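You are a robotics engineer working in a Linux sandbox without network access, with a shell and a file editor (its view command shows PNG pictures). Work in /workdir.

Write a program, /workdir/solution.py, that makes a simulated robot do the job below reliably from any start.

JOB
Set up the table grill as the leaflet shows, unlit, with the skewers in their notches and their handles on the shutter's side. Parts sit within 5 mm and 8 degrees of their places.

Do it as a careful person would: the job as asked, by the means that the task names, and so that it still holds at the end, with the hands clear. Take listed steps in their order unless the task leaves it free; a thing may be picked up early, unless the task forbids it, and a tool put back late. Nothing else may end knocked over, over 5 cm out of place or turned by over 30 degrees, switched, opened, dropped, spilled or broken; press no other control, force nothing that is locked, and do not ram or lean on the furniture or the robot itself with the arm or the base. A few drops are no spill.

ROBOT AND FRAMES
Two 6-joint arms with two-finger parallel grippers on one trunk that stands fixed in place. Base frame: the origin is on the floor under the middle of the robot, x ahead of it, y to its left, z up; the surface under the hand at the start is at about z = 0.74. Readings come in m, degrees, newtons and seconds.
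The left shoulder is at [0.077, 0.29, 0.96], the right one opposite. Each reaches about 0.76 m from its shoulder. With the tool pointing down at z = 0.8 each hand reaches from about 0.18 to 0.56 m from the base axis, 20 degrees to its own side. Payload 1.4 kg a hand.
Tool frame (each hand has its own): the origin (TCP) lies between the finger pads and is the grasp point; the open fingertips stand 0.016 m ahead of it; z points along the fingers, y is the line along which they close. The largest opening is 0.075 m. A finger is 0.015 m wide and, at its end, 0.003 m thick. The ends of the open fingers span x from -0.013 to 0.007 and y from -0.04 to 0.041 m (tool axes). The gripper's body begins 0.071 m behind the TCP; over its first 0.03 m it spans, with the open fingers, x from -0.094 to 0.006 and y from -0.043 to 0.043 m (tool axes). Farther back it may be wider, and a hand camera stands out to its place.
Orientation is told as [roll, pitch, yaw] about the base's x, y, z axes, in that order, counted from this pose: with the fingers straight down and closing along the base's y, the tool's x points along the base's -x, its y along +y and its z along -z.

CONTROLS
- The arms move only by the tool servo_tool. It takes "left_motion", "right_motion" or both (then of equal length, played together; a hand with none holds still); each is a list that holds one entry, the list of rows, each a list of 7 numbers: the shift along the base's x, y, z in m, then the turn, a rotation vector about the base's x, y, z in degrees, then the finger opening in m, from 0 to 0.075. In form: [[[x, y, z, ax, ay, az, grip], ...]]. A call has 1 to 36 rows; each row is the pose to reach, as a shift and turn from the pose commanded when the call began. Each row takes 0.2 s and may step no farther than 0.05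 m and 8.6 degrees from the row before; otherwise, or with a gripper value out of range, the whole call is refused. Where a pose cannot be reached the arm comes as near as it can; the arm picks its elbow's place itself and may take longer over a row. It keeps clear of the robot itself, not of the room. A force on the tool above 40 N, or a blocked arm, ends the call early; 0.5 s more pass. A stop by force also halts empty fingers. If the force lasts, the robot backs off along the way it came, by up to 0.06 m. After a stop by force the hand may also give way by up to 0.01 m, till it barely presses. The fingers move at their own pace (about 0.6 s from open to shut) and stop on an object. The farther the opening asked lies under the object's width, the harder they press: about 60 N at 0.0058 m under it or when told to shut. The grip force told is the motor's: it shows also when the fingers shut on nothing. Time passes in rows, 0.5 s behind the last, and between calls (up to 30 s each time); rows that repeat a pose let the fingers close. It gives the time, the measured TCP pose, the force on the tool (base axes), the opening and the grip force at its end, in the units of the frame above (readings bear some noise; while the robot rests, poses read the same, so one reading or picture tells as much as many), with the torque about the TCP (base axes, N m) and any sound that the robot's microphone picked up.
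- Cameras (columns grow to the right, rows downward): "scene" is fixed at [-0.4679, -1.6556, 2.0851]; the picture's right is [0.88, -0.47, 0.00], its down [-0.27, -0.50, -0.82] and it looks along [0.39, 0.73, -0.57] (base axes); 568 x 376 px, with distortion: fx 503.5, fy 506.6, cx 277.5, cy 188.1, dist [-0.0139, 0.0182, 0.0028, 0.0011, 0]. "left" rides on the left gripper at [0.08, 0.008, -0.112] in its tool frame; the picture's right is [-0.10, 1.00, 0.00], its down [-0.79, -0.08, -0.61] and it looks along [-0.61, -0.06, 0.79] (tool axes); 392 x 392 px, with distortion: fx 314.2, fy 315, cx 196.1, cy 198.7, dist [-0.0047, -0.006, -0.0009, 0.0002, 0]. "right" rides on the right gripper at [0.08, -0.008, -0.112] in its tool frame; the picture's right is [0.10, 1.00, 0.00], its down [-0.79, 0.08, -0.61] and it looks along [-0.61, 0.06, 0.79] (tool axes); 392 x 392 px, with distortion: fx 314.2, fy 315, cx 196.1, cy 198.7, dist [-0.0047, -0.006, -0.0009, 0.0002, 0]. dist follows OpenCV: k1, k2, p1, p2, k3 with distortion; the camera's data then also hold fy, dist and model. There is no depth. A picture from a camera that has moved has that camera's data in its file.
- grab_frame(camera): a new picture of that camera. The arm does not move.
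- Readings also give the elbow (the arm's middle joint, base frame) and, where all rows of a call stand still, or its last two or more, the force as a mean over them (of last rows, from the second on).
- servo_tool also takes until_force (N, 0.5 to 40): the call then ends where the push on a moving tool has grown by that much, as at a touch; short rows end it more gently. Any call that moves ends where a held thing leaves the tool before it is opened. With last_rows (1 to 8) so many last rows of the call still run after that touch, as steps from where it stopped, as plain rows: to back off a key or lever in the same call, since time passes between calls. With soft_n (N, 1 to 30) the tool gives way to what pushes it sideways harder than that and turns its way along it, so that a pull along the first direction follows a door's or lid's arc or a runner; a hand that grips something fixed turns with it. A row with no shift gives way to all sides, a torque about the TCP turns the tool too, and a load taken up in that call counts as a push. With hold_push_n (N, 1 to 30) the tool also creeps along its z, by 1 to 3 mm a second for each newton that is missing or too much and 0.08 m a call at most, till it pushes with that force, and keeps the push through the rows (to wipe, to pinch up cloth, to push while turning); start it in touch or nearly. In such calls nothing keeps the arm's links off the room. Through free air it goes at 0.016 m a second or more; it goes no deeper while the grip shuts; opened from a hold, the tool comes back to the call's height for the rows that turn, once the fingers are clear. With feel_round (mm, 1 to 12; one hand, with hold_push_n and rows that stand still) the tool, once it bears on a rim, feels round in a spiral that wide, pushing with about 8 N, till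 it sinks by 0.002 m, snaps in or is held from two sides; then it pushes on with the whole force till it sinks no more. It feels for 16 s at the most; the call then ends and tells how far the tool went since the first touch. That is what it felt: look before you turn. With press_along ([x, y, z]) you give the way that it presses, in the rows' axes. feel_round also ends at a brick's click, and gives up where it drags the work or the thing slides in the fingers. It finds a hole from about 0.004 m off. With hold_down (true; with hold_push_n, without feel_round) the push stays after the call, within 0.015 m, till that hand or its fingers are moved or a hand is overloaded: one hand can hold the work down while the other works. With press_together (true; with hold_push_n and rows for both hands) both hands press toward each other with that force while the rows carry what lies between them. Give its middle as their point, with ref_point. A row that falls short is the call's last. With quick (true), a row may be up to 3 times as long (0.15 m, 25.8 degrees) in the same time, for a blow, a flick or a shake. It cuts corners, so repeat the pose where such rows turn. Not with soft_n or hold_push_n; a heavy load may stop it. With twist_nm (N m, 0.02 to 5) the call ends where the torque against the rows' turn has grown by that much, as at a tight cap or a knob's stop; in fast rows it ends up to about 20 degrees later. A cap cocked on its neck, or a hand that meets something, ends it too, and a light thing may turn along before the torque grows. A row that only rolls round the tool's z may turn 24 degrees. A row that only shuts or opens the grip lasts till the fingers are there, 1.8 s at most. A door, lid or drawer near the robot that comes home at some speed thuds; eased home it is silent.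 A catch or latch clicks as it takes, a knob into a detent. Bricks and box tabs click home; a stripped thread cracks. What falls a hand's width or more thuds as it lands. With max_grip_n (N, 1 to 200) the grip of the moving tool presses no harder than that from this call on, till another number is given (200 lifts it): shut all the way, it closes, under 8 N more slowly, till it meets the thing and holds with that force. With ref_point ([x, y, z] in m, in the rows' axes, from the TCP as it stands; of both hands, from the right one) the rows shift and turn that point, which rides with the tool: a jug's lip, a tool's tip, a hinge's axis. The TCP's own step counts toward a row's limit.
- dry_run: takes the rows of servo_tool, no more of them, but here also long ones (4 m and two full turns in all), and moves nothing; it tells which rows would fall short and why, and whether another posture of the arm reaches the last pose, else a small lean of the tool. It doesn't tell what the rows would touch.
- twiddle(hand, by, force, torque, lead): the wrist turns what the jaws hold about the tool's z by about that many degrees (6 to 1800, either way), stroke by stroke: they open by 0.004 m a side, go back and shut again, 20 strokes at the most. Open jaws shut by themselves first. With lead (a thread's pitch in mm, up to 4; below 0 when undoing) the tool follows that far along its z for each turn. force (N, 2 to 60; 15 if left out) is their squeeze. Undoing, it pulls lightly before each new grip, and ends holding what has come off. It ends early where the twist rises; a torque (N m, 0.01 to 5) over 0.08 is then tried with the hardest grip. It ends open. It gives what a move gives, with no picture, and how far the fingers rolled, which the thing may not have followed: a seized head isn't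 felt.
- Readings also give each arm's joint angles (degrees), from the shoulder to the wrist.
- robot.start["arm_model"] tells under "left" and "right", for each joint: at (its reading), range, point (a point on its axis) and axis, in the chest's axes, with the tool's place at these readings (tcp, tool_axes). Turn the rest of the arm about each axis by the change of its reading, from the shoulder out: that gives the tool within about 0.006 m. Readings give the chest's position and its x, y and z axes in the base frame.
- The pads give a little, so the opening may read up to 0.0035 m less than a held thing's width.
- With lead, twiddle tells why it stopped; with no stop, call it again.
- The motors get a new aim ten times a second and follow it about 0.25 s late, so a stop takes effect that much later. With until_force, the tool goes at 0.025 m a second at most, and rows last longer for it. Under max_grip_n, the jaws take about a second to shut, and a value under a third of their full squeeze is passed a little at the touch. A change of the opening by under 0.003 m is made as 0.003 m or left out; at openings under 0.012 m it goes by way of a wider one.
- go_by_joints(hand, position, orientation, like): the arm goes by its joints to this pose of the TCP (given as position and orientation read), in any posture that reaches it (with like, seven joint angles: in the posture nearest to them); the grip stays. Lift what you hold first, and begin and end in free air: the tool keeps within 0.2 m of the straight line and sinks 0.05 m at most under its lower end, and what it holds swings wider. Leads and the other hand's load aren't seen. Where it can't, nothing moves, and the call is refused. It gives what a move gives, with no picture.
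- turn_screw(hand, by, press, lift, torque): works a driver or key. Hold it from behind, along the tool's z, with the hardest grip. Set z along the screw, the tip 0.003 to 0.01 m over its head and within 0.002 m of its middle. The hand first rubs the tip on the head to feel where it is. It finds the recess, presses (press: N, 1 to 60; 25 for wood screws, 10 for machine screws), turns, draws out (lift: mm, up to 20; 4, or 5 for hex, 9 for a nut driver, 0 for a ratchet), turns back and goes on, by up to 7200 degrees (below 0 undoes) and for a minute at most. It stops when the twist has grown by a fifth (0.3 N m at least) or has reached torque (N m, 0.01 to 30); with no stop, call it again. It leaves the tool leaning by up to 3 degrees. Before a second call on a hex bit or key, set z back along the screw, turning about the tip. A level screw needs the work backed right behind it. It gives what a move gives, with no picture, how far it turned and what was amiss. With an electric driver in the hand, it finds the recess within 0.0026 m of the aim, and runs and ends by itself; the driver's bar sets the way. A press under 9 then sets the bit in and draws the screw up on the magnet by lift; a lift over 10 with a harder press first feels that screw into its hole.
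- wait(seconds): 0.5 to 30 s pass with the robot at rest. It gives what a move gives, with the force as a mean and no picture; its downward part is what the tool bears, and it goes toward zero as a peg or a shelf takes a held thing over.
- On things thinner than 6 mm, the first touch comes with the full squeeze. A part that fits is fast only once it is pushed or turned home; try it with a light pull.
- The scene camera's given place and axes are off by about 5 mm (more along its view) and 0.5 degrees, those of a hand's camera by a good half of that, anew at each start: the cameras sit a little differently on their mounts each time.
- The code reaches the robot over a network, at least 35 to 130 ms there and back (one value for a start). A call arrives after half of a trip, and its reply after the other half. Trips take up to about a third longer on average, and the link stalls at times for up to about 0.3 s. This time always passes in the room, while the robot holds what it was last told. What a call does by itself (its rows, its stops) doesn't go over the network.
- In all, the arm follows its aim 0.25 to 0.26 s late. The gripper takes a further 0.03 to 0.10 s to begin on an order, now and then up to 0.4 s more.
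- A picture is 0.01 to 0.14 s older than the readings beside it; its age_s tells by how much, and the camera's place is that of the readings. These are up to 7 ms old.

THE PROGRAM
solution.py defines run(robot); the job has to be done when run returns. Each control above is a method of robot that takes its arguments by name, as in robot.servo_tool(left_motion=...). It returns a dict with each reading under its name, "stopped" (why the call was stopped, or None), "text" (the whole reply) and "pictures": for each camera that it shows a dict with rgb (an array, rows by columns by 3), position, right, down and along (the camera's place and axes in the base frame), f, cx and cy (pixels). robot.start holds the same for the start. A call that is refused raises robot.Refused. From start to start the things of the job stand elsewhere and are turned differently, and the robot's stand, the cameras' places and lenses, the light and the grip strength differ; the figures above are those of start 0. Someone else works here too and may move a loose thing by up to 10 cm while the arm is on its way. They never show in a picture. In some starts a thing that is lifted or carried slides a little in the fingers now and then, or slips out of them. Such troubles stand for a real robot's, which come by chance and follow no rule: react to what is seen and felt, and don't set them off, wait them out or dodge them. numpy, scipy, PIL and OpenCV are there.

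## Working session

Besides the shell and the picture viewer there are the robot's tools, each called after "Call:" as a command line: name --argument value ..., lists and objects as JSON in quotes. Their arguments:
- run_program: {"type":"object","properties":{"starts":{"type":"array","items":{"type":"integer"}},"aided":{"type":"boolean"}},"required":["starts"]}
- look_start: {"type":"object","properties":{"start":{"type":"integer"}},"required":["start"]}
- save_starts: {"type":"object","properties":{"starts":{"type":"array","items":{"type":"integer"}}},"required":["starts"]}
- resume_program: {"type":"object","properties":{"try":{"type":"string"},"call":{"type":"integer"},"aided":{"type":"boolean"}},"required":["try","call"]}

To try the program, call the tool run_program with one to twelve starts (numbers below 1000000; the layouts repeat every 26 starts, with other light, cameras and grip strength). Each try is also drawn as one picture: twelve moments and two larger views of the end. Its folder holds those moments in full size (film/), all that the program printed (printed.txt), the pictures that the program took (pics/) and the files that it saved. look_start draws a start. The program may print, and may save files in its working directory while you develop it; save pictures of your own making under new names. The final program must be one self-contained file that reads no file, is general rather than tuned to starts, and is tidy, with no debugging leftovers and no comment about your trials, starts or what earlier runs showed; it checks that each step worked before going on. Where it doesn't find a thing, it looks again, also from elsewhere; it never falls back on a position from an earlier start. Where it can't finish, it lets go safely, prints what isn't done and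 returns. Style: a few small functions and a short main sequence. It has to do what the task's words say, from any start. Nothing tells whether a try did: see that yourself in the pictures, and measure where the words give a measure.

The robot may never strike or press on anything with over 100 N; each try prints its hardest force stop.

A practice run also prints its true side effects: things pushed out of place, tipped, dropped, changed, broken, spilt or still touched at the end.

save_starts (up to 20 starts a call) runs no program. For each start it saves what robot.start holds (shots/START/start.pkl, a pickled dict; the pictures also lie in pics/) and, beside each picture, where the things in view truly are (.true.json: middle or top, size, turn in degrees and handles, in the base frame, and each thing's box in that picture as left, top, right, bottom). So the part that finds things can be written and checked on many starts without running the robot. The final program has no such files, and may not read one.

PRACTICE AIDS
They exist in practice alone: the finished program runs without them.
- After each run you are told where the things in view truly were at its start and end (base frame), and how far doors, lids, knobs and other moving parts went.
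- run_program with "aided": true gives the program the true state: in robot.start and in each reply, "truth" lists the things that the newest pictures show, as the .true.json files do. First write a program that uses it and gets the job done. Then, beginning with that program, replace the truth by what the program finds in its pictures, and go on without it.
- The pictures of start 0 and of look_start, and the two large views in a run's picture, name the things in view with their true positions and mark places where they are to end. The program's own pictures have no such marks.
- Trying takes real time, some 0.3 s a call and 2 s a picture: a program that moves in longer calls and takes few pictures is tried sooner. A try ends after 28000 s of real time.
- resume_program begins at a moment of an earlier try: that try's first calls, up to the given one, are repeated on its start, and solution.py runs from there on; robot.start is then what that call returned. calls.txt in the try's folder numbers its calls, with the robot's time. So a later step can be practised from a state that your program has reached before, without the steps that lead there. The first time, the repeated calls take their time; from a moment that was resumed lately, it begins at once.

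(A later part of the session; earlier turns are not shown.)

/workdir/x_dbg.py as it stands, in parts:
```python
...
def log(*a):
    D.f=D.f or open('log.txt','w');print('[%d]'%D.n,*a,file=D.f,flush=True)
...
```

Call:
run_program --starts '[0,1,2,3,4,6,7,14]' --aided true

```text
start 0: the program ran to its end; ended at 796 s after 468 calls; force stops 0; side effects: none; picture: runs/015_start0/film.png
truly, at the start (base frame, m): ash pan middle [0.57, -0.258, 0.752], turned -84.0 degrees; fire grate middle [0.273, -0.205, 0.752], turned 126.0 degrees; fire grate middle [0.419, -0.192, 0.752], turned -92.0 degrees; charcoal stick middle [0.293, -0.326, 0.751], turned -14.0 degrees; charcoal stick middle [0.45, -0.353, 0.751], turned 6.0 degrees; charcoal stick middle [0.593, -0.063, 0.751], turned 124.0 degrees; charcoal stick middle [0.342, 0.009, 0.751], turned -69.0 degrees; vent shutter middle [0.251, 0.286, 0.766], turned -91.0 degrees; skewer rail middle [0.249, 0.02, 0.752], turned 96.0 degrees; skewer rail middle [0.296, 0.013, 0.752], turned -90.0 degrees; chicken skewer middle [0.335, 0.241, 0.754], turned 176.0 degrees; leek skewer middle [0.484, 0.276, 0.754], turned 0.0 degrees; leek skewer middle [0.532, 0.276, 0.754], turned 0.0 degrees; chicken skewer middle [0.606, 0.209, 0.75], turned 170.0 degrees; clay table grill middle [0.46, 0.013, 0.79], turned -90.0 degrees; shutter holder middle [0.251, 0.286, 0.748], turned -91.0 degrees
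truly, at the end (base frame, m): ash pan middle [0.465, 0.014, 0.772], turned 90.0 degrees; fire grate middle [0.468, 0.071, 0.798], turned 90.0 degrees; fire grate middle [0.465, -0.045, 0.798], turned 90.0 degrees; charcoal stick middle [0.446, 0.072, 0.803], turned 92.0 degrees; charcoal stick middle [0.491, 0.07, 0.803], turned 87.0 degrees; charcoal stick middle [0.447, -0.048, 0.803], turned -94.0 degrees; charcoal stick middle [0.488, -0.054, 0.803], turned -89.0 degrees; vent shutter middle [0.397, 0.012, 0.779], turned -90.0 degrees; skewer rail middle [0.249, 0.02, 0.752], turned 96.0 degrees; skewer rail middle [0.296, 0.013, 0.752], turned -90.0 degrees; chicken skewer middle [0.335, 0.241, 0.754], turned 176.0 degrees; leek skewer middle [0.484, 0.276, 0.754], turned 0.0 degrees; chicken skewer middle [0.447, 0.44, 0.75], turned -70.0 degrees; leek skewer middle [0.532, 0.276, 0.754], turned 0.0 degrees; chicken skewer middle [0.606, 0.209, 0.75], turned 170.0 degrees; shutter holder middle [0.251, 0.286, 0.748], turned -92.0 degrees
148 no free way for the right arm
361 the fingers did not get round the charcoal
402 the charcoal was not gripped well
433 no way to handle the charcoal
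465 no way to handle the charcoal
left ['charcoal', 'rail', 'rail', 'chicken', 'leek', 'chicken', 'leek', 'chicken'] carries 15

start 1: the program ran to its end; ended at 150 s after 83 calls; force stops 0; side effects: gr pan is still touched; picture: runs/015_start1/film.png
truly, at the start (base frame, m): ash pan middle [0.637, -0.213, 0.752], turned 83.0 degrees; fire grate middle [0.342, -0.168, 0.752], turned -90.0 degrees; fire grate middle [0.458, -0.154, 0.752], turned -89.0 degrees; charcoal stick middle [0.342, -0.283, 0.751], turned 22.0 degrees; charcoal stick middle [0.525, -0.266, 0.751], turned -133.0 degrees; charcoal stick middle [0.403, 0.168, 0.751], turned -94.0 degrees; charcoal stick middle [0.403, -0.038, 0.751], turned -89.0 degrees; vent shutter middle [0.289, 0.315, 0.766], turned -92.0 degrees; skewer rail middle [0.3, 0.1, 0.752], turned -90.0 degrees; skewer rail middle [0.344, 0.05, 0.752], turned 82.0 degrees; chicken skewer middle [0.664, 0.452, 0.75], turned 169.0 degrees; leek skewer middle [0.37, 0.341, 0.754], turned -171.0 degrees; chicken skewer middle [0.484, 0.337, 0.754], turned -159.0 degrees; leek skewer middle [0.57, 0.366, 0.754], turned 0.0 degrees; chicken skewer middle [0.634, 0.073, 0.75], turned 11.0 degrees; shutter holder middle [0.289, 0.315, 0.748], turned -92.0 degrees
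truly, at the end (base frame, m): ash pan middle [0.524, 0.071, 0.798], turned 89.0 degrees; fire grate middle [0.342, -0.168, 0.752], turned -90.0 degrees; fire grate middle [0.458, -0.154, 0.752], turned -89.0 degrees; charcoal stick middle [0.342, -0.283, 0.751], turned 22.0 degrees; charcoal stick middle [0.525, -0.266, 0.751], turned -133.0 degrees; charcoal stick middle [0.403, 0.168, 0.751], turned -94.0 degrees; charcoal stick middle [0.403, -0.038, 0.751], turned -89.0 degrees; vent shutter middle [0.447, 0.063, 0.779], turned 90.0 degrees; skewer rail middle [0.3, 0.1, 0.752], turned -90.0 degrees; skewer rail middle [0.344, 0.05, 0.752], turned 82.0 degrees; chicken skewer middle [0.664, 0.452, 0.75], turned 169.0 degrees; leek skewer middle [0.37, 0.341, 0.754], turned -171.0 degrees; chicken skewer middle [0.484, 0.337, 0.754], turned -159.0 degrees; leek skewer middle [0.57, 0.366, 0.754], turned 0.0 degrees; chicken skewer middle [0.634, 0.073, 0.75], turned 11.0 degrees; clay table grill middle [0.51, 0.063, 0.79], turned -90.0 degrees
83 the pan is not seen in the hand
83 no free way for the right arm
83 no free way for the right arm
83 no free way for the right arm
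83 no free way for the right arm
Traceback (most recent call last):
  File "solution.py", line 1387, in run
    for a in bench.arms:bench.go(a,PARKED)
                        ~~~~~~~~^^^^^^^^^^
  File "solution.py", line 1332, in g
    try:r=f(*a,**k)
          ~^^^^^^^^
  File "solution.py", line 854, in go
    other.play(route(other, PARKED, self.obstacles(other)))
               ~~~~~^^^^^^^^^^^^^^^^^^^^^^^^^^^^^^^^^^^^^^
  File "solution.py", line 686, in route
    raise Trouble('no free way for the %s arm' % arm.side)
<run_path>.Trouble: no free way for the right arm

start 2: the program ran to its end; ended at 312 s after 176 calls; force stops 1, the hardest at 50 N; side effects: none; picture: runs/015_start2/film.png
truly, at the start (base frame, m): ash pan middle [0.57, -0.198, 0.752], turned 89.0 degrees; fire grate middle [0.281, -0.158, 0.752], turned 114.0 degrees; fire grate middle [0.428, -0.162, 0.752], turned -86.0 degrees; charcoal stick middle [0.279, -0.29, 0.751], turned -2.0 degrees; charcoal stick middle [0.397, -0.278, 0.751], turned 24.0 degrees; charcoal stick middle [0.36, 0.121, 0.751], turned -90.0 degrees; charcoal stick middle [0.351, 0.018, 0.751], turned -90.0 degrees; vent shutter middle [0.268, 0.321, 0.766], turned -106.0 degrees; skewer rail middle [0.268, 0.057, 0.752], turned -88.0 degrees; skewer rail middle [0.317, 0.065, 0.752], turned -90.0 degrees; chicken skewer middle [0.369, 0.372, 0.754], turned -13.0 degrees; leek skewer middle [0.51, 0.341, 0.754], turned -13.0 degrees; chicken skewer middle [0.416, 0.362, 0.754], turned -13.0 degrees; leek skewer middle [0.605, 0.169, 0.75], turned -15.0 degrees; chicken skewer middle [0.463, 0.351, 0.754], turned -13.0 degrees; shutter holder middle [0.268, 0.321, 0.748], turned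 -106.0 degrees
truly, at the end (base frame, m): ash pan middle [0.57, -0.198, 0.752], turned 89.0 degrees; fire grate middle [0.281, -0.158, 0.752], turned 114.0 degrees; fire grate middle [0.428, -0.162, 0.752], turned -86.0 degrees; charcoal stick middle [0.279, -0.29, 0.751], turned -2.0 degrees; charcoal stick middle [0.397, -0.278, 0.751], turned 24.0 degrees; charcoal stick middle [0.36, 0.121, 0.751], turned -90.0 degrees; charcoal stick middle [0.351, 0.018, 0.751], turned -90.0 degrees; vent shutter middle [0.52, 0.455, 0.747], turned 160.0 degrees; skewer rail middle [0.268, 0.057, 0.752], turned -88.0 degrees; skewer rail middle [0.317, 0.065, 0.752], turned -90.0 degrees; chicken skewer middle [0.369, 0.372, 0.754], turned -13.0 degrees; chicken skewer middle [0.416, 0.362, 0.754], turned -13.0 degrees; chicken skewer middle [0.463, 0.351, 0.754], turned -13.0 degrees; shutter holder middle [0.268, 0.321, 0.748], turned -105.0 degrees; drilled slat middle [0.256, -0.429, 0.75], turned 0.0 degrees; drilled slat middle [0.312, -0.429, 0.75], turned 0.0 degrees
44 stopped in row 4 (left hand): the force on the tool passed its limit a
44 no way to handle the shutter
93 the shutter was not gripped well
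131 the shutter was not gripped well
174 the shutter was not gripped well
left ['shutter', 'pan', 'grate', 'grate', 'charcoal', 'charcoal', 'charcoal', 'charcoal', 'rail', 'rail', 'chicken', 'leek', 'chicken', 'leek', 'chicken'] carries 4

start 3: the program ran to its end; ended at 407 s after 229 calls; force stops 1, the hardest at 48 N; side effects: none; picture: runs/015_start3/film.png
truly, at the start (base frame, m): ash pan middle [0.648, -0.189, 0.752], turned 94.0 degrees; fire grate middle [0.352, -0.281, 0.752], turned -86.0 degrees; fire grate middle [0.487, -0.269, 0.752], turned -83.0 degrees; charcoal stick middle [0.307, -0.376, 0.751], turned 8.0 degrees; charcoal stick middle [0.451, -0.373, 0.751], turned 5.0 degrees; charcoal stick middle [0.391, 0.041, 0.751], turned 98.0 degrees; charcoal stick middle [0.268, -0.165, 0.751], turned -94.0 degrees; vent shutter middle [0.302, 0.227, 0.766], turned -85.0 degrees; skewer rail middle [0.31, 0.019, 0.752], turned -91.0 degrees; skewer rail middle [0.34, -0.013, 0.752], turned -90.0 degrees; chicken skewer middle [0.383, 0.244, 0.754], turned 1.0 degrees; leek skewer middle [0.527, 0.248, 0.754], turned 1.0 degrees; chicken skewer middle [0.432, 0.22, 0.754], turned 1.0 degrees; leek skewer middle [0.672, 0.098, 0.75], turned 176.0 degrees; chicken skewer middle [0.479, 0.247, 0.754], turned 1.0 degrees; shutter holder middle [0.302, 0.227, 0.748], turned -85.0 degrees
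truly, at the end (base frame, m): ash pan middle [0.648, -0.189, 0.752], turned 94.0 degrees; fire grate middle [0.352, -0.281, 0.752], turned -86.0 degrees; fire grate middle [0.487, -0.269, 0.752], turned -83.0 degrees; charcoal stick middle [0.307, -0.376, 0.751], turned 8.0 degrees; charcoal stick middle [0.451, -0.373, 0.751], turned 5.0 degrees; charcoal stick middle [0.268, -0.165, 0.751], turned -94.0 degrees; vent shutter middle [0.508, 0.373, 0.743], turned 6.0 degrees; skewer rail middle [0.31, 0.019, 0.752], turned -91.0 degrees; skewer rail middle [0.34, -0.013, 0.752], turned -90.0 degrees; chicken skewer middle [0.383, 0.244, 0.754], turned 1.0 degrees; chicken skewer middle [0.432, 0.22, 0.754], turned 1.0 degrees; leek skewer middle [0.672, 0.098, 0.75], turned 176.0 degrees; chicken skewer middle [0.479, 0.247, 0.754], turned 1.0 degrees; shutter holder middle [0.302, 0.227, 0.748], turned -85.0 degrees; drilled slat middle [0.306, -0.529, 0.75], turned 0.0 degrees; skewer platter middle [0.479, 0.246, 0.744], turned -89.0 degrees
51 stopped in row 2 (left hand): the force on the tool passed its limit a
103 the shutter is not where it was
144 the shutter was not gripped well
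183 the shutter was not gripped well
227 the shutter was not gripped well
left ['shutter', 'pan', 'grate', 'grate', 'charcoal', 'charcoal', 'charcoal', 'charcoal', 'rail', 'rail', 'chicken', 'leek', 'chicken', 'leek', 'chicken'] carries 5

start 4: the program ran to its end; ended at 362 s after 183 calls; force stops 0; side effects: none; picture: runs/015_start4/film.png
truly, at the start (base frame, m): ash pan middle [0.55, -0.053, 0.752], turned -84.0 degrees; fire grate middle [0.292, -0.005, 0.752], turned -91.0 degrees; fire grate middle [0.411, -0.007, 0.752], turned -92.0 degrees; charcoal stick middle [0.278, -0.105, 0.751], turned -13.0 degrees; charcoal stick middle [0.316, 0.091, 0.751], turned -5.0 degrees; charcoal stick middle [0.61, 0.264, 0.751], turned -62.0 degrees; charcoal stick middle [0.582, 0.119, 0.751], turned -98.0 degrees; vent shutter middle [0.27, 0.527, 0.766], turned -91.0 degrees; skewer rail middle [0.265, 0.278, 0.752], turned -87.0 degrees; skewer rail middle [0.218, 0.231, 0.752], turned -85.0 degrees; chicken skewer middle [0.338, 0.45, 0.754], turned 180.0 degrees; leek skewer middle [0.493, 0.483, 0.754], turned 5.0 degrees; chicken skewer middle [0.397, 0.476, 0.754], turned 5.0 degrees; chicken skewer middle [0.445, 0.48, 0.754], turned 5.0 degrees; clay table grill middle [0.46, 0.213, 0.79], turned -90.0 degrees; drilled slat middle [0.256, -0.279, 0.75], turned 0.0 degrees
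truly, at the end (base frame, m): ash pan middle [0.55, -0.053, 0.752], turned -84.0 degrees; fire grate middle [0.292, -0.005, 0.752], turned -91.0 degrees; fire grate middle [0.411, -0.007, 0.752], turned -92.0 degrees; charcoal stick middle [0.278, -0.105, 0.751], turned -13.0 degrees; charcoal stick middle [0.61, 0.264, 0.751], turned -62.0 degrees; charcoal stick middle [0.582, 0.119, 0.751], turned -98.0 degrees; vent shutter middle [0.397, 0.213, 0.779], turned 90.0 degrees; skewer rail middle [0.265, 0.278, 0.752], turned -87.0 degrees; skewer rail middle [0.218, 0.231, 0.752], turned -85.0 degrees; chicken skewer middle [0.338, 0.45, 0.754], turned 180.0 degrees; leek skewer middle [0.493, 0.483, 0.754], turned 5.0 degrees; chicken skewer middle [0.397, 0.476, 0.754], turned 5.0 degrees; leek skewer middle [0.609, 0.57, 0.75], turned -119.0 degrees; chicken skewer middle [0.445, 0.48, 0.754], turned 5.0 degrees; drilled slat middle [0.256, -0.279, 0.75], turned 0.0 degrees; drilled slat middle [0.312, -0.279, 0.75], turned 0.0 degrees
54 no way to handle the shutter
86 no way to handle the shutter
120 no way to handle the shutter
148 no way to handle the shutter
180 no way to handle the shutter
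left ['shutter', 'pan', 'grate', 'grate', 'charcoal', 'charcoal', 'charcoal', 'charcoal', 'rail', 'rail', 'chicken', 'leek', 'chicken', 'leek', 'chicken'] carries 6

start 6: the program ran to its end; ended at 345 s after 180 calls; force stops 0; side effects: none; picture: runs/015_start6/film.png
truly, at the start (base frame, m): ash pan middle [0.616, -0.172, 0.752], turned -92.0 degrees; fire grate middle [0.285, -0.174, 0.752], turned -97.0 degrees; fire grate middle [0.437, -0.199, 0.752], turned -87.0 degrees; charcoal stick middle [0.291, -0.284, 0.751], turned -2.0 degrees; charcoal stick middle [0.451, -0.297, 0.751], turned 15.0 degrees; charcoal stick middle [0.355, 0.144, 0.751], turned -95.0 degrees; charcoal stick middle [0.355, 0.037, 0.751], turned -92.0 degrees; vent shutter middle [0.252, 0.329, 0.766], turned -103.0 degrees; skewer rail middle [0.251, 0.121, 0.752], turned -94.0 degrees; skewer rail middle [0.305, 0.033, 0.752], turned -85.0 degrees; chicken skewer middle [0.358, 0.313, 0.754], turned 15.0 degrees; leek skewer middle [0.497, 0.35, 0.754], turned 15.0 degrees; chicken skewer middle [0.405, 0.325, 0.754], turned 15.0 degrees; leek skewer middle [0.608, 0.247, 0.75], turned 146.0 degrees; chicken skewer middle [0.451, 0.338, 0.754], turned 15.0 degrees; shutter holder middle [0.252, 0.329, 0.748], turned -103.0 degrees
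truly, at the end (base frame, m): ash pan middle [0.616, -0.172, 0.752], turned -92.0 degrees; fire grate middle [0.285, -0.174, 0.752], turned -97.0 degrees; fire grate middle [0.437, -0.199, 0.752], turned -87.0 degrees; charcoal stick middle [0.291, -0.284, 0.751], turned -2.0 degrees; charcoal stick middle [0.451, -0.297, 0.751], turned 15.0 degrees; charcoal stick middle [0.355, 0.144, 0.751], turned -95.0 degrees; charcoal stick middle [0.355, 0.037, 0.751], turned -92.0 degrees; vent shutter middle [0.397, 0.062, 0.779], turned 90.0 degrees; skewer rail middle [0.251, 0.121, 0.752], turned -94.0 degrees; skewer rail middle [0.305, 0.033, 0.752], turned -85.0 degrees; chicken skewer middle [0.358, 0.313, 0.754], turned 15.0 degrees; chicken skewer middle [0.405, 0.325, 0.754], turned 15.0 degrees; leek skewer middle [0.608, 0.247, 0.75], turned 146.0 degrees; chicken skewer middle [0.451, 0.338, 0.754], turned 15.0 degrees; shutter holder middle [0.252, 0.329, 0.748], turned -103.0 degrees; drilled slat middle [0.256, -0.429, 0.75], turned 0.0 degrees
55 no way to handle the shutter
84 no way to handle the shutter
116 no way to handle the shutter
147 no way to handle the shutter
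177 no way to handle the shutter
left ['shutter', 'pan', 'grate', 'grate', 'charcoal', 'charcoal', 'charcoal', 'charcoal', 'rail', 'rail', 'chicken', 'leek', 'chicken', 'leek', 'chicken'] carries 6

start 7: the program ran to its end; ended at 354 s after 179 calls; force stops 0; side effects: none; picture: runs/015_start7/film.png
truly, at the start (base frame, m): ash pan middle [0.717, -0.212, 0.752], turned -84.0 degrees; fire grate middle [0.325, -0.179, 0.752], turned 91.0 degrees; fire grate middle [0.45, -0.176, 0.752], turned -81.0 degrees; charcoal stick middle [0.291, -0.268, 0.751], turned -6.0 degrees; charcoal stick middle [0.398, -0.293, 0.751], turned -172.0 degrees; charcoal stick middle [0.392, 0.114, 0.751], turned -81.0 degrees; charcoal stick middle [0.629, 0.185, 0.751], turned -104.0 degrees; vent shutter middle [0.305, 0.337, 0.766], turned -106.0 degrees; skewer rail middle [0.301, 0.097, 0.752], turned -97.0 degrees; skewer rail middle [0.342, 0.073, 0.752], turned -90.0 degrees; chicken skewer middle [0.397, 0.379, 0.754], turned -7.0 degrees; leek skewer middle [0.539, 0.361, 0.754], turned -7.0 degrees; chicken skewer middle [0.444, 0.373, 0.754], turned -7.0 degrees; leek skewer middle [0.592, 0.337, 0.754], turned -9.0 degrees; chicken skewer middle [0.492, 0.367, 0.754], turned -7.0 degrees; shutter holder middle [0.305, 0.337, 0.748], turned -106.0 degrees
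truly, at the end (base frame, m): ash pan middle [0.717, -0.212, 0.752], turned -84.0 degrees; fire grate middle [0.325, -0.179, 0.752], turned 91.0 degrees; fire grate middle [0.45, -0.176, 0.752], turned -81.0 degrees; charcoal stick middle [0.291, -0.268, 0.751], turned -6.0 degrees; charcoal stick middle [0.398, -0.293, 0.751], turned -172.0 degrees; charcoal stick middle [0.392, 0.114, 0.751], turned -81.0 degrees; charcoal stick middle [0.629, 0.185, 0.751], turned -104.0 degrees; skewer rail middle [0.301, 0.097, 0.752], turned -97.0 degrees; skewer rail middle [0.342, 0.073, 0.752], turned -90.0 degrees; chicken skewer middle [0.397, 0.379, 0.754], turned -7.0 degrees; leek skewer middle [0.539, 0.361, 0.754], turned -7.0 degrees; chicken skewer middle [0.444, 0.373, 0.754], turned -7.0 degrees; leek skewer middle [0.592, 0.337, 0.754], turned -9.0 degrees; chicken skewer middle [0.492, 0.367, 0.754], turned -7.0 degrees; shutter holder middle [0.305, 0.337, 0.748], turned -106.0 degrees; drilled slat middle [0.306, -0.429, 0.75], turned 0.0 degrees
57 no way to handle the shutter
89 no way to handle the shutter
119 no way to handle the shutter
147 no way to handle the shutter
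177 no way to handle the shutter
left ['shutter', 'pan', 'grate', 'grate', 'charcoal', 'charcoal', 'charcoal', 'charcoal', 'rail', 'rail', 'chicken', 'leek', 'chicken', 'leek', 'chicken'] carries 6

start 14: the program ran to its end; ended at 345 s after 172 calls; force stops 0; side effects: none; picture: runs/015_start14/film.png
truly, at the start (base frame, m): ash pan middle [0.514, 0.472, 0.752], turned -46.0 degrees; fire grate middle [0.409, 0.134, 0.752], turned -18.0 degrees; fire grate middle [0.533, 0.238, 0.752], turned -39.0 degrees; charcoal stick middle [0.467, -0.002, 0.751], turned -43.0 degrees; charcoal stick middle [0.663, 0.291, 0.751], turned 85.0 degrees; charcoal stick middle [0.229, 0.404, 0.751], turned -45.0 degrees; charcoal stick middle [0.593, 0.339, 0.751], turned 53.0 degrees; vent shutter middle [0.044, 0.477, 0.766], turned -40.0 degrees; skewer rail middle [0.224, 0.286, 0.752], turned -42.0 degrees; skewer rail middle [0.254, 0.321, 0.752], turned -42.0 degrees; chicken skewer middle [0.093, 0.538, 0.754], turned 44.0 degrees; leek skewer middle [0.194, 0.645, 0.754], turned -130.0 degrees; chicken skewer middle [0.127, 0.571, 0.754], turned 44.0 degrees; leek skewer middle [0.319, 0.674, 0.75], turned -126.0 degrees; chicken skewer middle [0.162, 0.604, 0.754], turned 44.0 degrees; shutter holder middle [0.044, 0.477, 0.748], turned -40.0 degrees
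truly, at the end (base frame, m): ash pan middle [0.514, 0.472, 0.752], turned -46.0 degrees; fire grate middle [0.409, 0.134, 0.752], turned -18.0 degrees; fire grate middle [0.533, 0.238, 0.752], turned -39.0 degrees; charcoal stick middle [0.467, -0.002, 0.751], turned -43.0 degrees; charcoal stick middle [0.663, 0.291, 0.751], turned 85.0 degrees; charcoal stick middle [0.229, 0.404, 0.751], turned -45.0 degrees; charcoal stick middle [0.593, 0.339, 0.751], turned 53.0 degrees; vent shutter middle [0.342, 0.36, 0.779], turned 134.0 degrees; skewer rail middle [0.224, 0.286, 0.752], turned -42.0 degrees; skewer rail middle [0.254, 0.321, 0.752], turned -42.0 degrees; chicken skewer middle [0.093, 0.538, 0.754], turned 44.0 degrees; leek skewer middle [0.194, 0.645, 0.754], turned -130.0 degrees; chicken skewer middle [0.127, 0.571, 0.754], turned 44.0 degrees; leek skewer middle [0.319, 0.674, 0.75], turned -126.0 degrees; chicken skewer middle [0.162, 0.604, 0.754], turned 44.0 degrees; clay table grill middle [0.387, 0.405, 0.79], turned -45.0 degrees
67 no way to handle the shutter
91 no way to handle the shutter
117 no way to handle the shutter
144 no way to handle the shutter
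170 no way to handle the shutter
left ['shutter', 'pan', 'grate', 'grate', 'charcoal', 'charcoal', 'charcoal', 'charcoal', 'rail', 'rail', 'chicken', 'leek', 'chicken', 'leek', 'chicken'] carries 6
```

```bash
cd /workdir; cat > lg.py <<'E'
import sys,glob,re
run=glob.glob('/workdir/runs/%03d_start%s'%(int(sys.argv[1]),sys.argv[2]))[0]
for l in open(run+'/log.txt'):
    m=re.match(r'\[(\d+)\]',l)
    if m and any(int(a.split('-')[0])<=int(m[1])<=int(a.split('-')[-1]) for a in sys.argv[3:]) and 'TEXT stopped' not in l:
        l=re.sub(r' +',' ',l.rstrip());l=re.sub(r' rot \[.*?\]','',l).replace('vs truth','T').replace('miss(base) ','').replace('[ ','[')
        print(l[:150])
E
python lg.py 15 2 34-44; python lg.py 15 3 44-51; python lg.py 15 4 45-54; grep -h "PLACED\|bottom" runs/015_start{6,7,14}/log.txt;  python lg.py 15 1 72-83 | head -22
```

```text
[34] loc l shutter 0.73 157 moved (1.9 -4.8 -0.8|0.2 -0.1 -0.2) T [-2.1 3.7 0.5]
[35] move [-0.2 0.4 -1. ] F [-0.5 1.2 1.3]
[36] loc l shutter 0.98 154 moved (-0.9 -0.2 0.0|-0.2 -0.0 -0.0) T [-2.2 3.5 0.5]
[37] move [-0.4 -0.8 -0.8] F [-2.5 -0.6 0.6]
[38] move [0.7 0.1 0.3] F [-0.5 -0.6 1.7]
[39] grip 0.0 -> 5.4
[40] move [0. -1. -0.7] F [0.3 0.1 -3.5]
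[40] cheapest 1.9 0.0s
[41] go l [-41.5 23.9 98.7 42.9 -22.8 57.3] miss [0.2 -0.3 0.4 -0.2 0.7 -0.3] 0.8s
[42] loc l shutter 1.00 89 moved (1.4 -0.0 0.4|-0.0 -0.9 -0.3) T [-1.6 -1.1 -1.1]
[42] loc l grill 0.91 672 moved (0.5 0.4 0.6|0.1 0.2 -0.1) T [-3.7 1.5 3. ]
[42] cheapest 2.0 0.0s
[43] go l [-44.2 29. 86.3 55.6 -7.6 46.1] miss [-0. 0.2 -0.6 0.5 -0.7 0.6] 0.1s
[44] STOPPED stopped in row 4 (left hand): the force on the tool passed its limit at 50 N (the readings are from after the stop); the commanded pose i
[44] TROUBLE in move : stopped in row 4 (left hand): the force on the tool passed its limit at 50 N (the readings are from after the stop); the comman
[44] FAILED stopped in row 4 (left hand): the force on the tool passed its limit at 50 N (the readings are from after the stop); the commanded pose is
[44] TROUBLE in cheapest : no way to handle the shutter
[44] FAILED no way to handle the shutter
[44] cheapest 0.6 0.0s
[44] move [0. -0.3 -0.2] F [-1. 1.5 1.2]
[45] grip 0.0 -> 5.3
[46] move [0.3 -0.2 -1.7] F [-0.6 -0.1 -3.4]
[46] cheapest 1.8 0.0s
[47] go l [-46.3 49.8 48.3 67.1 -5.5 51.1] miss [-0. -0.2 -0.2 0.3 0.6 0.3] 0.8s
[48] loc l shutter 0.97 88 moved (1.1 0.3 0.1|0.3 0.4 0.1) T [13.1 11.9 -2. ]
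[48] loc l grill 0.93 514 moved (-2.7 1.6 -0.3|0.2 0.4 0.2) T [11.1 13. 3. ]
[48] cheapest 1.8 0.0s
[49] go l [-46.6 57.3 37.4 74. -4.1 48.2] miss [-0. -0.7 1. -0.7 -0.5 -0. ] 0.1s
[50] move [-1.8 5.2 25.8] F [-9.2 -0.6 35.3]
[51] STOPPED stopped in row 2 (left hand): the force on the tool passed its limit at 48 N (the readings are from after the stop); the commanded pose i
[51] TROUBLE in move : stopped in row 2 (left hand): the force on the tool passed its limit at 48 N (the readings are from after the stop); the comman
[51] FAILED stopped in row 2 (left hand): the force on the tool passed its limit at 48 N (the readings are from after the stop); the commanded pose is
[51] cheapest 0.6 0.0s
[45] move [0.1 1.3 2. ] F [-0.5 0.1 0. ]
[46] move [-0.1 0.5 -0.7] F [-0.8 0.6 0.4]
[48] move [1.5 -1.1 0.9] F [0.7 -0.1 1. ]
[49] loc l shutter 0.86 67 moved (-1.0 -0.2 0.6|0.2 0.9 -0.3) T [-18.1 0.7 1. ]
[49] loc l grill 0.89 284 moved (0.9 0.8 0.6|0.2 -0.1 0.1) T [-18.2 2.2 3. ]
[49] bottom shutter [0.9 1.3 1.2] top 1.6 release (0.0 0.8 18.8|0.0 -18.8 179.0)
[50] grip 10.7 -> 10.4
[51] move [-1.2 -0.2 -2.5] F [0.6 0.1 -1.6]
[52] grip 75.0 -> 75.1
[53] go l [-35.4 10.4 122.3 31.7 -16.5 40.3] miss [0.1 -0.4 0.1 0.4 0.3 0.3] 0.1s
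[54] loc l grill 0.84 501 moved (1.6 0.1 0.1|0.1 -0.1 -0.1) T [-18.3 2.4 3. ]
[54] loc l shutter 0.93 58 moved (-0.8 -3.1 -3.4|0.8 -0.4 0.1) T [-17.5 1. -3.3]
[54] PLACED shutter (0.9 2.9 -3.4|-0.6 -1.2 -179.9) False
[54] CHECKPOINT 15 cpu 16 wall 119
[54] cheapest inf 2.0s
[54] TROUBLE in cheapest : no way to handle the shutter
[54] FAILED no way to handle the shutter
[50]   bottom shutter [ 0.3 -0.3  1.2] top 1.4 release (-0.0 0.8 18.8|12.0 -0.0 -0.0)
[55] PLACED shutter (1.7 0.2 -3.6|-0.7 -1.7 -0.3) False
[52]   bottom shutter [ 2.1  1.  -0.5] top 0.3 release (-0.0 0.8 18.8|12.0 -0.0 0.0)
[57] PLACED shutter (-1.9 -1.4 -4.3|-1.3 1.9 2.6) False
[53]   bottom shutter [-3.4  1.9  5.1] top 6.5 release (-0.0 0.8 18.8|0.0 -18.8 179.0)
[62]   bottom shutter [ 2.5  1.5 -1.9] top -0.9 release (-0.0 0.8 18.8|-0.0 -18.8 179.0)
[67] PLACED shutter (-2.7 -1.6 0.5|-3.9 -6.4 -178.2) False
[72] move [-1.7 0. 1.1] F [-6. -0.7 0.5]
[73] move [1.4 0.5 -0.3] F [-5.3 -1. 1. ]
[74] grip 0.0 -> 35.4
[75] move [-3.1 0. -6. ] F [0.7 0.7 -3.1]
[75] cheapest 1.9 0.0s
[76] go r [43.4 59.3 41.5 50.8 26.5 35.9] miss [-0.1 -0.4 -0.3 -0.1 0.3 -0.7] 0.6s
[77] loc r pan 0.75 359 moved (0.2 -1.0 -3.6|0.4 0.0 1.1) T [4.8 0.5 2.2]
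[77] loc r grill 0.87 212 moved (-0.8 3.3 1.9|0.7 0.2 -0.5) T [2.3 2. 3. ]
[77] cheapest 2.8 0.0s
[78] go r [43.7 56.7 47.4 46.1 27.1 37.6] miss [-0. 0.8 -0.8 1. -0.2 0. ] 0.1s
[79] move [-0.9 -0. 2.4] F [2.1 0.8 -0.3]
[80] move [-0.3 -0.6 -0.4] F [0.3 -0.6 -0.3]
[82] move [7.9 4.9 17.5] F [-6.8 -3.7 18.6]
[83] loc r pan 0.00 0 moved (0.0 0.0 0.0|0.0 -0.0 0.0) T [3. 0.1 -4. ]
[83] loc r pan 0.00 0 moved (0.0 0.0 0.0|0.0 -0.0 0.0) T [3. 0.1 -4. ]
[83] FAILED the pan is not seen in the hand
[83] TROUBLE in go : no free way for the right arm
[83] FAILED no free way for the right arm
[83] TROUBLE in go : no free way for the right arm
[83] FAILED no free way for the right arm
[83] TROUBLE in go : no free way for the right arm
[83] FAILED no free way for the right arm
```

```bash
cd /workdir; grep -E "PLACED|bottom|FAILED|TROUBLE" runs/015_start0/log.txt | cut -c1-120; python lg.py 15 0 66-81 140-148 | grep -v "cheapest"
```

```text
[50]   bottom shutter [-1.7  0.4  5.3] top 5.7 release (-0.0 0.8 18.8|12.0 0.0 0.0)
[59]   bottom shutter [-1.4  0.4  3.8] top 4.1 release (-0.0 0.8 18.8|12.0 -0.0 -0.0)
[64] PLACED shutter (-3.1 1.1 1.9|-0.6 0.6 0.1) True
[83]   bottom pan [-0.3  5.5 22.5] top 28.6 release (-0.0 -0.0 1.0|-0.0 0.0 180.0)
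[92]   bottom pan [0.6 0.7 7.5] top 14.4 release (-0.0 -0.0 1.0|0.0 -0.0 180.0)
[101]   bottom pan [-0.1  1.2  6.2] top 7.4 release (0.0 -0.8 6.7|0.0 6.3 179.9)
[110]   bottom pan [-1.7  1.9  4.3] top 4.6 release (-0.0 -1.7 9.3|-0.0 12.6 179.6)
[115] PLACED pan (-1.0 -2.7 -2.5|0.5 0.9 179.7) True
[133]   bottom grate [ 0.1 -0.   3.7] top 4.5 release (0.0 0.0 1.0|0.0 0.0 -0.0)
[138] PLACED grate (-0.4 -0.3 -0.3|-0.2 0.6 -0.3) True
[148] TROUBLE in go : no free way for the right arm
[148] FAILED no free way for the right arm
[159]   bottom grate [0.  1.2 0.8] top 0.9 release (0.0 0.0 1.0|-0.0 -0.0 0.0)
[205]   bottom grate [-0.   0.7  3.2] top 3.4 release (0.0 -0.0 1.0|0.0 0.0 180.0)
[210] PLACED grate (1.6 0.4 -0.6|-0.5 -1.9 -179.7) True
[226]   bottom charcoal [ 1.3 -0.3 -1.7] top -1.4 release (-0.0 1.6 4.0|-0.0 -12.6 179.6)
[231] PLACED charcoal (-3.0 5.0 -1.9|5.3 -1.5 -179.6) False
[248]   bottom charcoal [-4.2 -0.7 -0.2] top 1.8 release (-0.0 1.6 4.0|0.0 -12.6 179.6)
[256]   bottom charcoal [0.2 0.5 1.5] top 1.8 release (-0.0 0.8 4.0|0.0 -6.3 179.9)
[261] PLACED charcoal (-1.2 -1.1 1.6|1.8 0.2 179.1) True
[278]   bottom charcoal [ 1.  -0.6  1.1] top 3.6 release (0.0 0.8 1.0|4.0 0.0 0.0)
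[283] PLACED charcoal (1.8 -1.1 -1.5|-1.8 -2.6 -0.0) True
[299]   bottom charcoal [ 1.  -0.8  0.2] top 0.3 release (-0.0 0.0 1.0|-0.0 0.0 -0.0)
[304] PLACED charcoal (-1.9 0.4 2.2|2.0 3.2 -0.7) False
[320]   bottom charcoal [1.1 1.1 1.9] top 2.2 release (0.0 -0.0 4.0|0.0 0.0 180.0)
[325] PLACED charcoal (-2.6 2.2 -1.2|1.9 -1.9 179.2) True
[341]   bottom charcoal [ 3.6 -0.9  1. ] top 3.5 release (0.0 -0.8 4.0|-0.0 6.3 179.9)
[349]   bottom charcoal [0.9 0.3 2. ] top 3.9 release (0.0 -0.8 1.0|0.0 6.3 179.9)
[354] PLACED charcoal (0.0 -1.4 5.2|3.0 1.5 174.6) False
[361] FAILED the fingers did not get round the charcoal
[402] FAILED the charcoal was not gripped well
[433] TROUBLE in cheapest : no way to handle the charcoal
[433] FAILED no way to handle the charcoal
[465] TROUBLE in cheapest : no way to handle the charcoal
[465] FAILED no way to handle the charcoal
[67] go r [6.4 63.5 41.9 73.4 13.9 90.6] miss [-0.1 0.6 -1.4 0.9 -0.4 -0.1] 0.2s
[68] loc r pan 0.69 357 moved (3.0 -2.7 -3.0|0.0 -0.7 -0.2) T [1. -4.9 -0. ]
[69] move [-2.1 0.3 -0.3] F [-0.5 -0.8 0.1]
[70] loc r pan 0.71 322 moved (0.1 0.3 0.0|0.0 0.3 -0.2) T [1.1 -5. -0. ]
[71] move [0.4 -1.1 0.4] F [-4.7 -1.2 0.7]
[72] move [0.4 0.8 0.5] F [-3.6 -0.1 1.9]
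[73] grip 0.0 -> 5.3
[74] move [-0.9 -0.3 -4.9] F [4.2 0. -2.5]
[76] go r [40. 52.6 46.3 69.7 -8. -52.7] miss [-0.1 1.5 -3.1 2.5 0.1 0.1] 2.1s
[77] loc r pan 0.61 274 moved (-0.2 -0.1 1.3|-1.6 -0.2 0.1) T [3.1 0.3 0.4]
[77] loc r grill 0.96 163 moved (-0.9 0.6 -0.2|0.2 0.6 0.1) T [3.2 -1.3 3. ]
[78] go r [36.6 59.2 37.7 73.2 -14.4 -52. ] miss [0. -1.1 1.5 -1. -0.1 -0.4] 0.2s
[79] move [-0.3 -0.2 0.5] F [2.5 0.9 -0.8]
[80] move [0.7 0.2 0.3] F [2.2 1.8 -0.7]
[141] go r [9.2 27.1 107.9 44. -1.1 102. ] miss [-0.2 -0.3 0.1 0.3 -0. -0.8] 0.2s
[142] loc r grate 0.85 687 moved (4.3 -1.8 1.0|-0.1 -0.1 1.2) T [1.4 -1.8 0.1]
[143] move [-0.6 -0.1 -0.4] F [0. -0.1 0.5]
[144] loc r grate 0.82 661 moved (0.1 -0.7 0.5|-0.1 -0.1 -0.1) T [1.7 -1.8 0.1]
[145] move [0.5 0.8 0.3] F [-1.1 0. 0.7]
[146] move [0.6 0.4 0.2] F [-0.1 1. 1.9]
[147] grip 0.0 -> 7.7
[148] move [-1.2 -1.4 -3.8] F [0.9 0.5 -6.3]
[148] TROUBLE in go : no free way for the right arm
[148] FAILED no free way for the right arm
```

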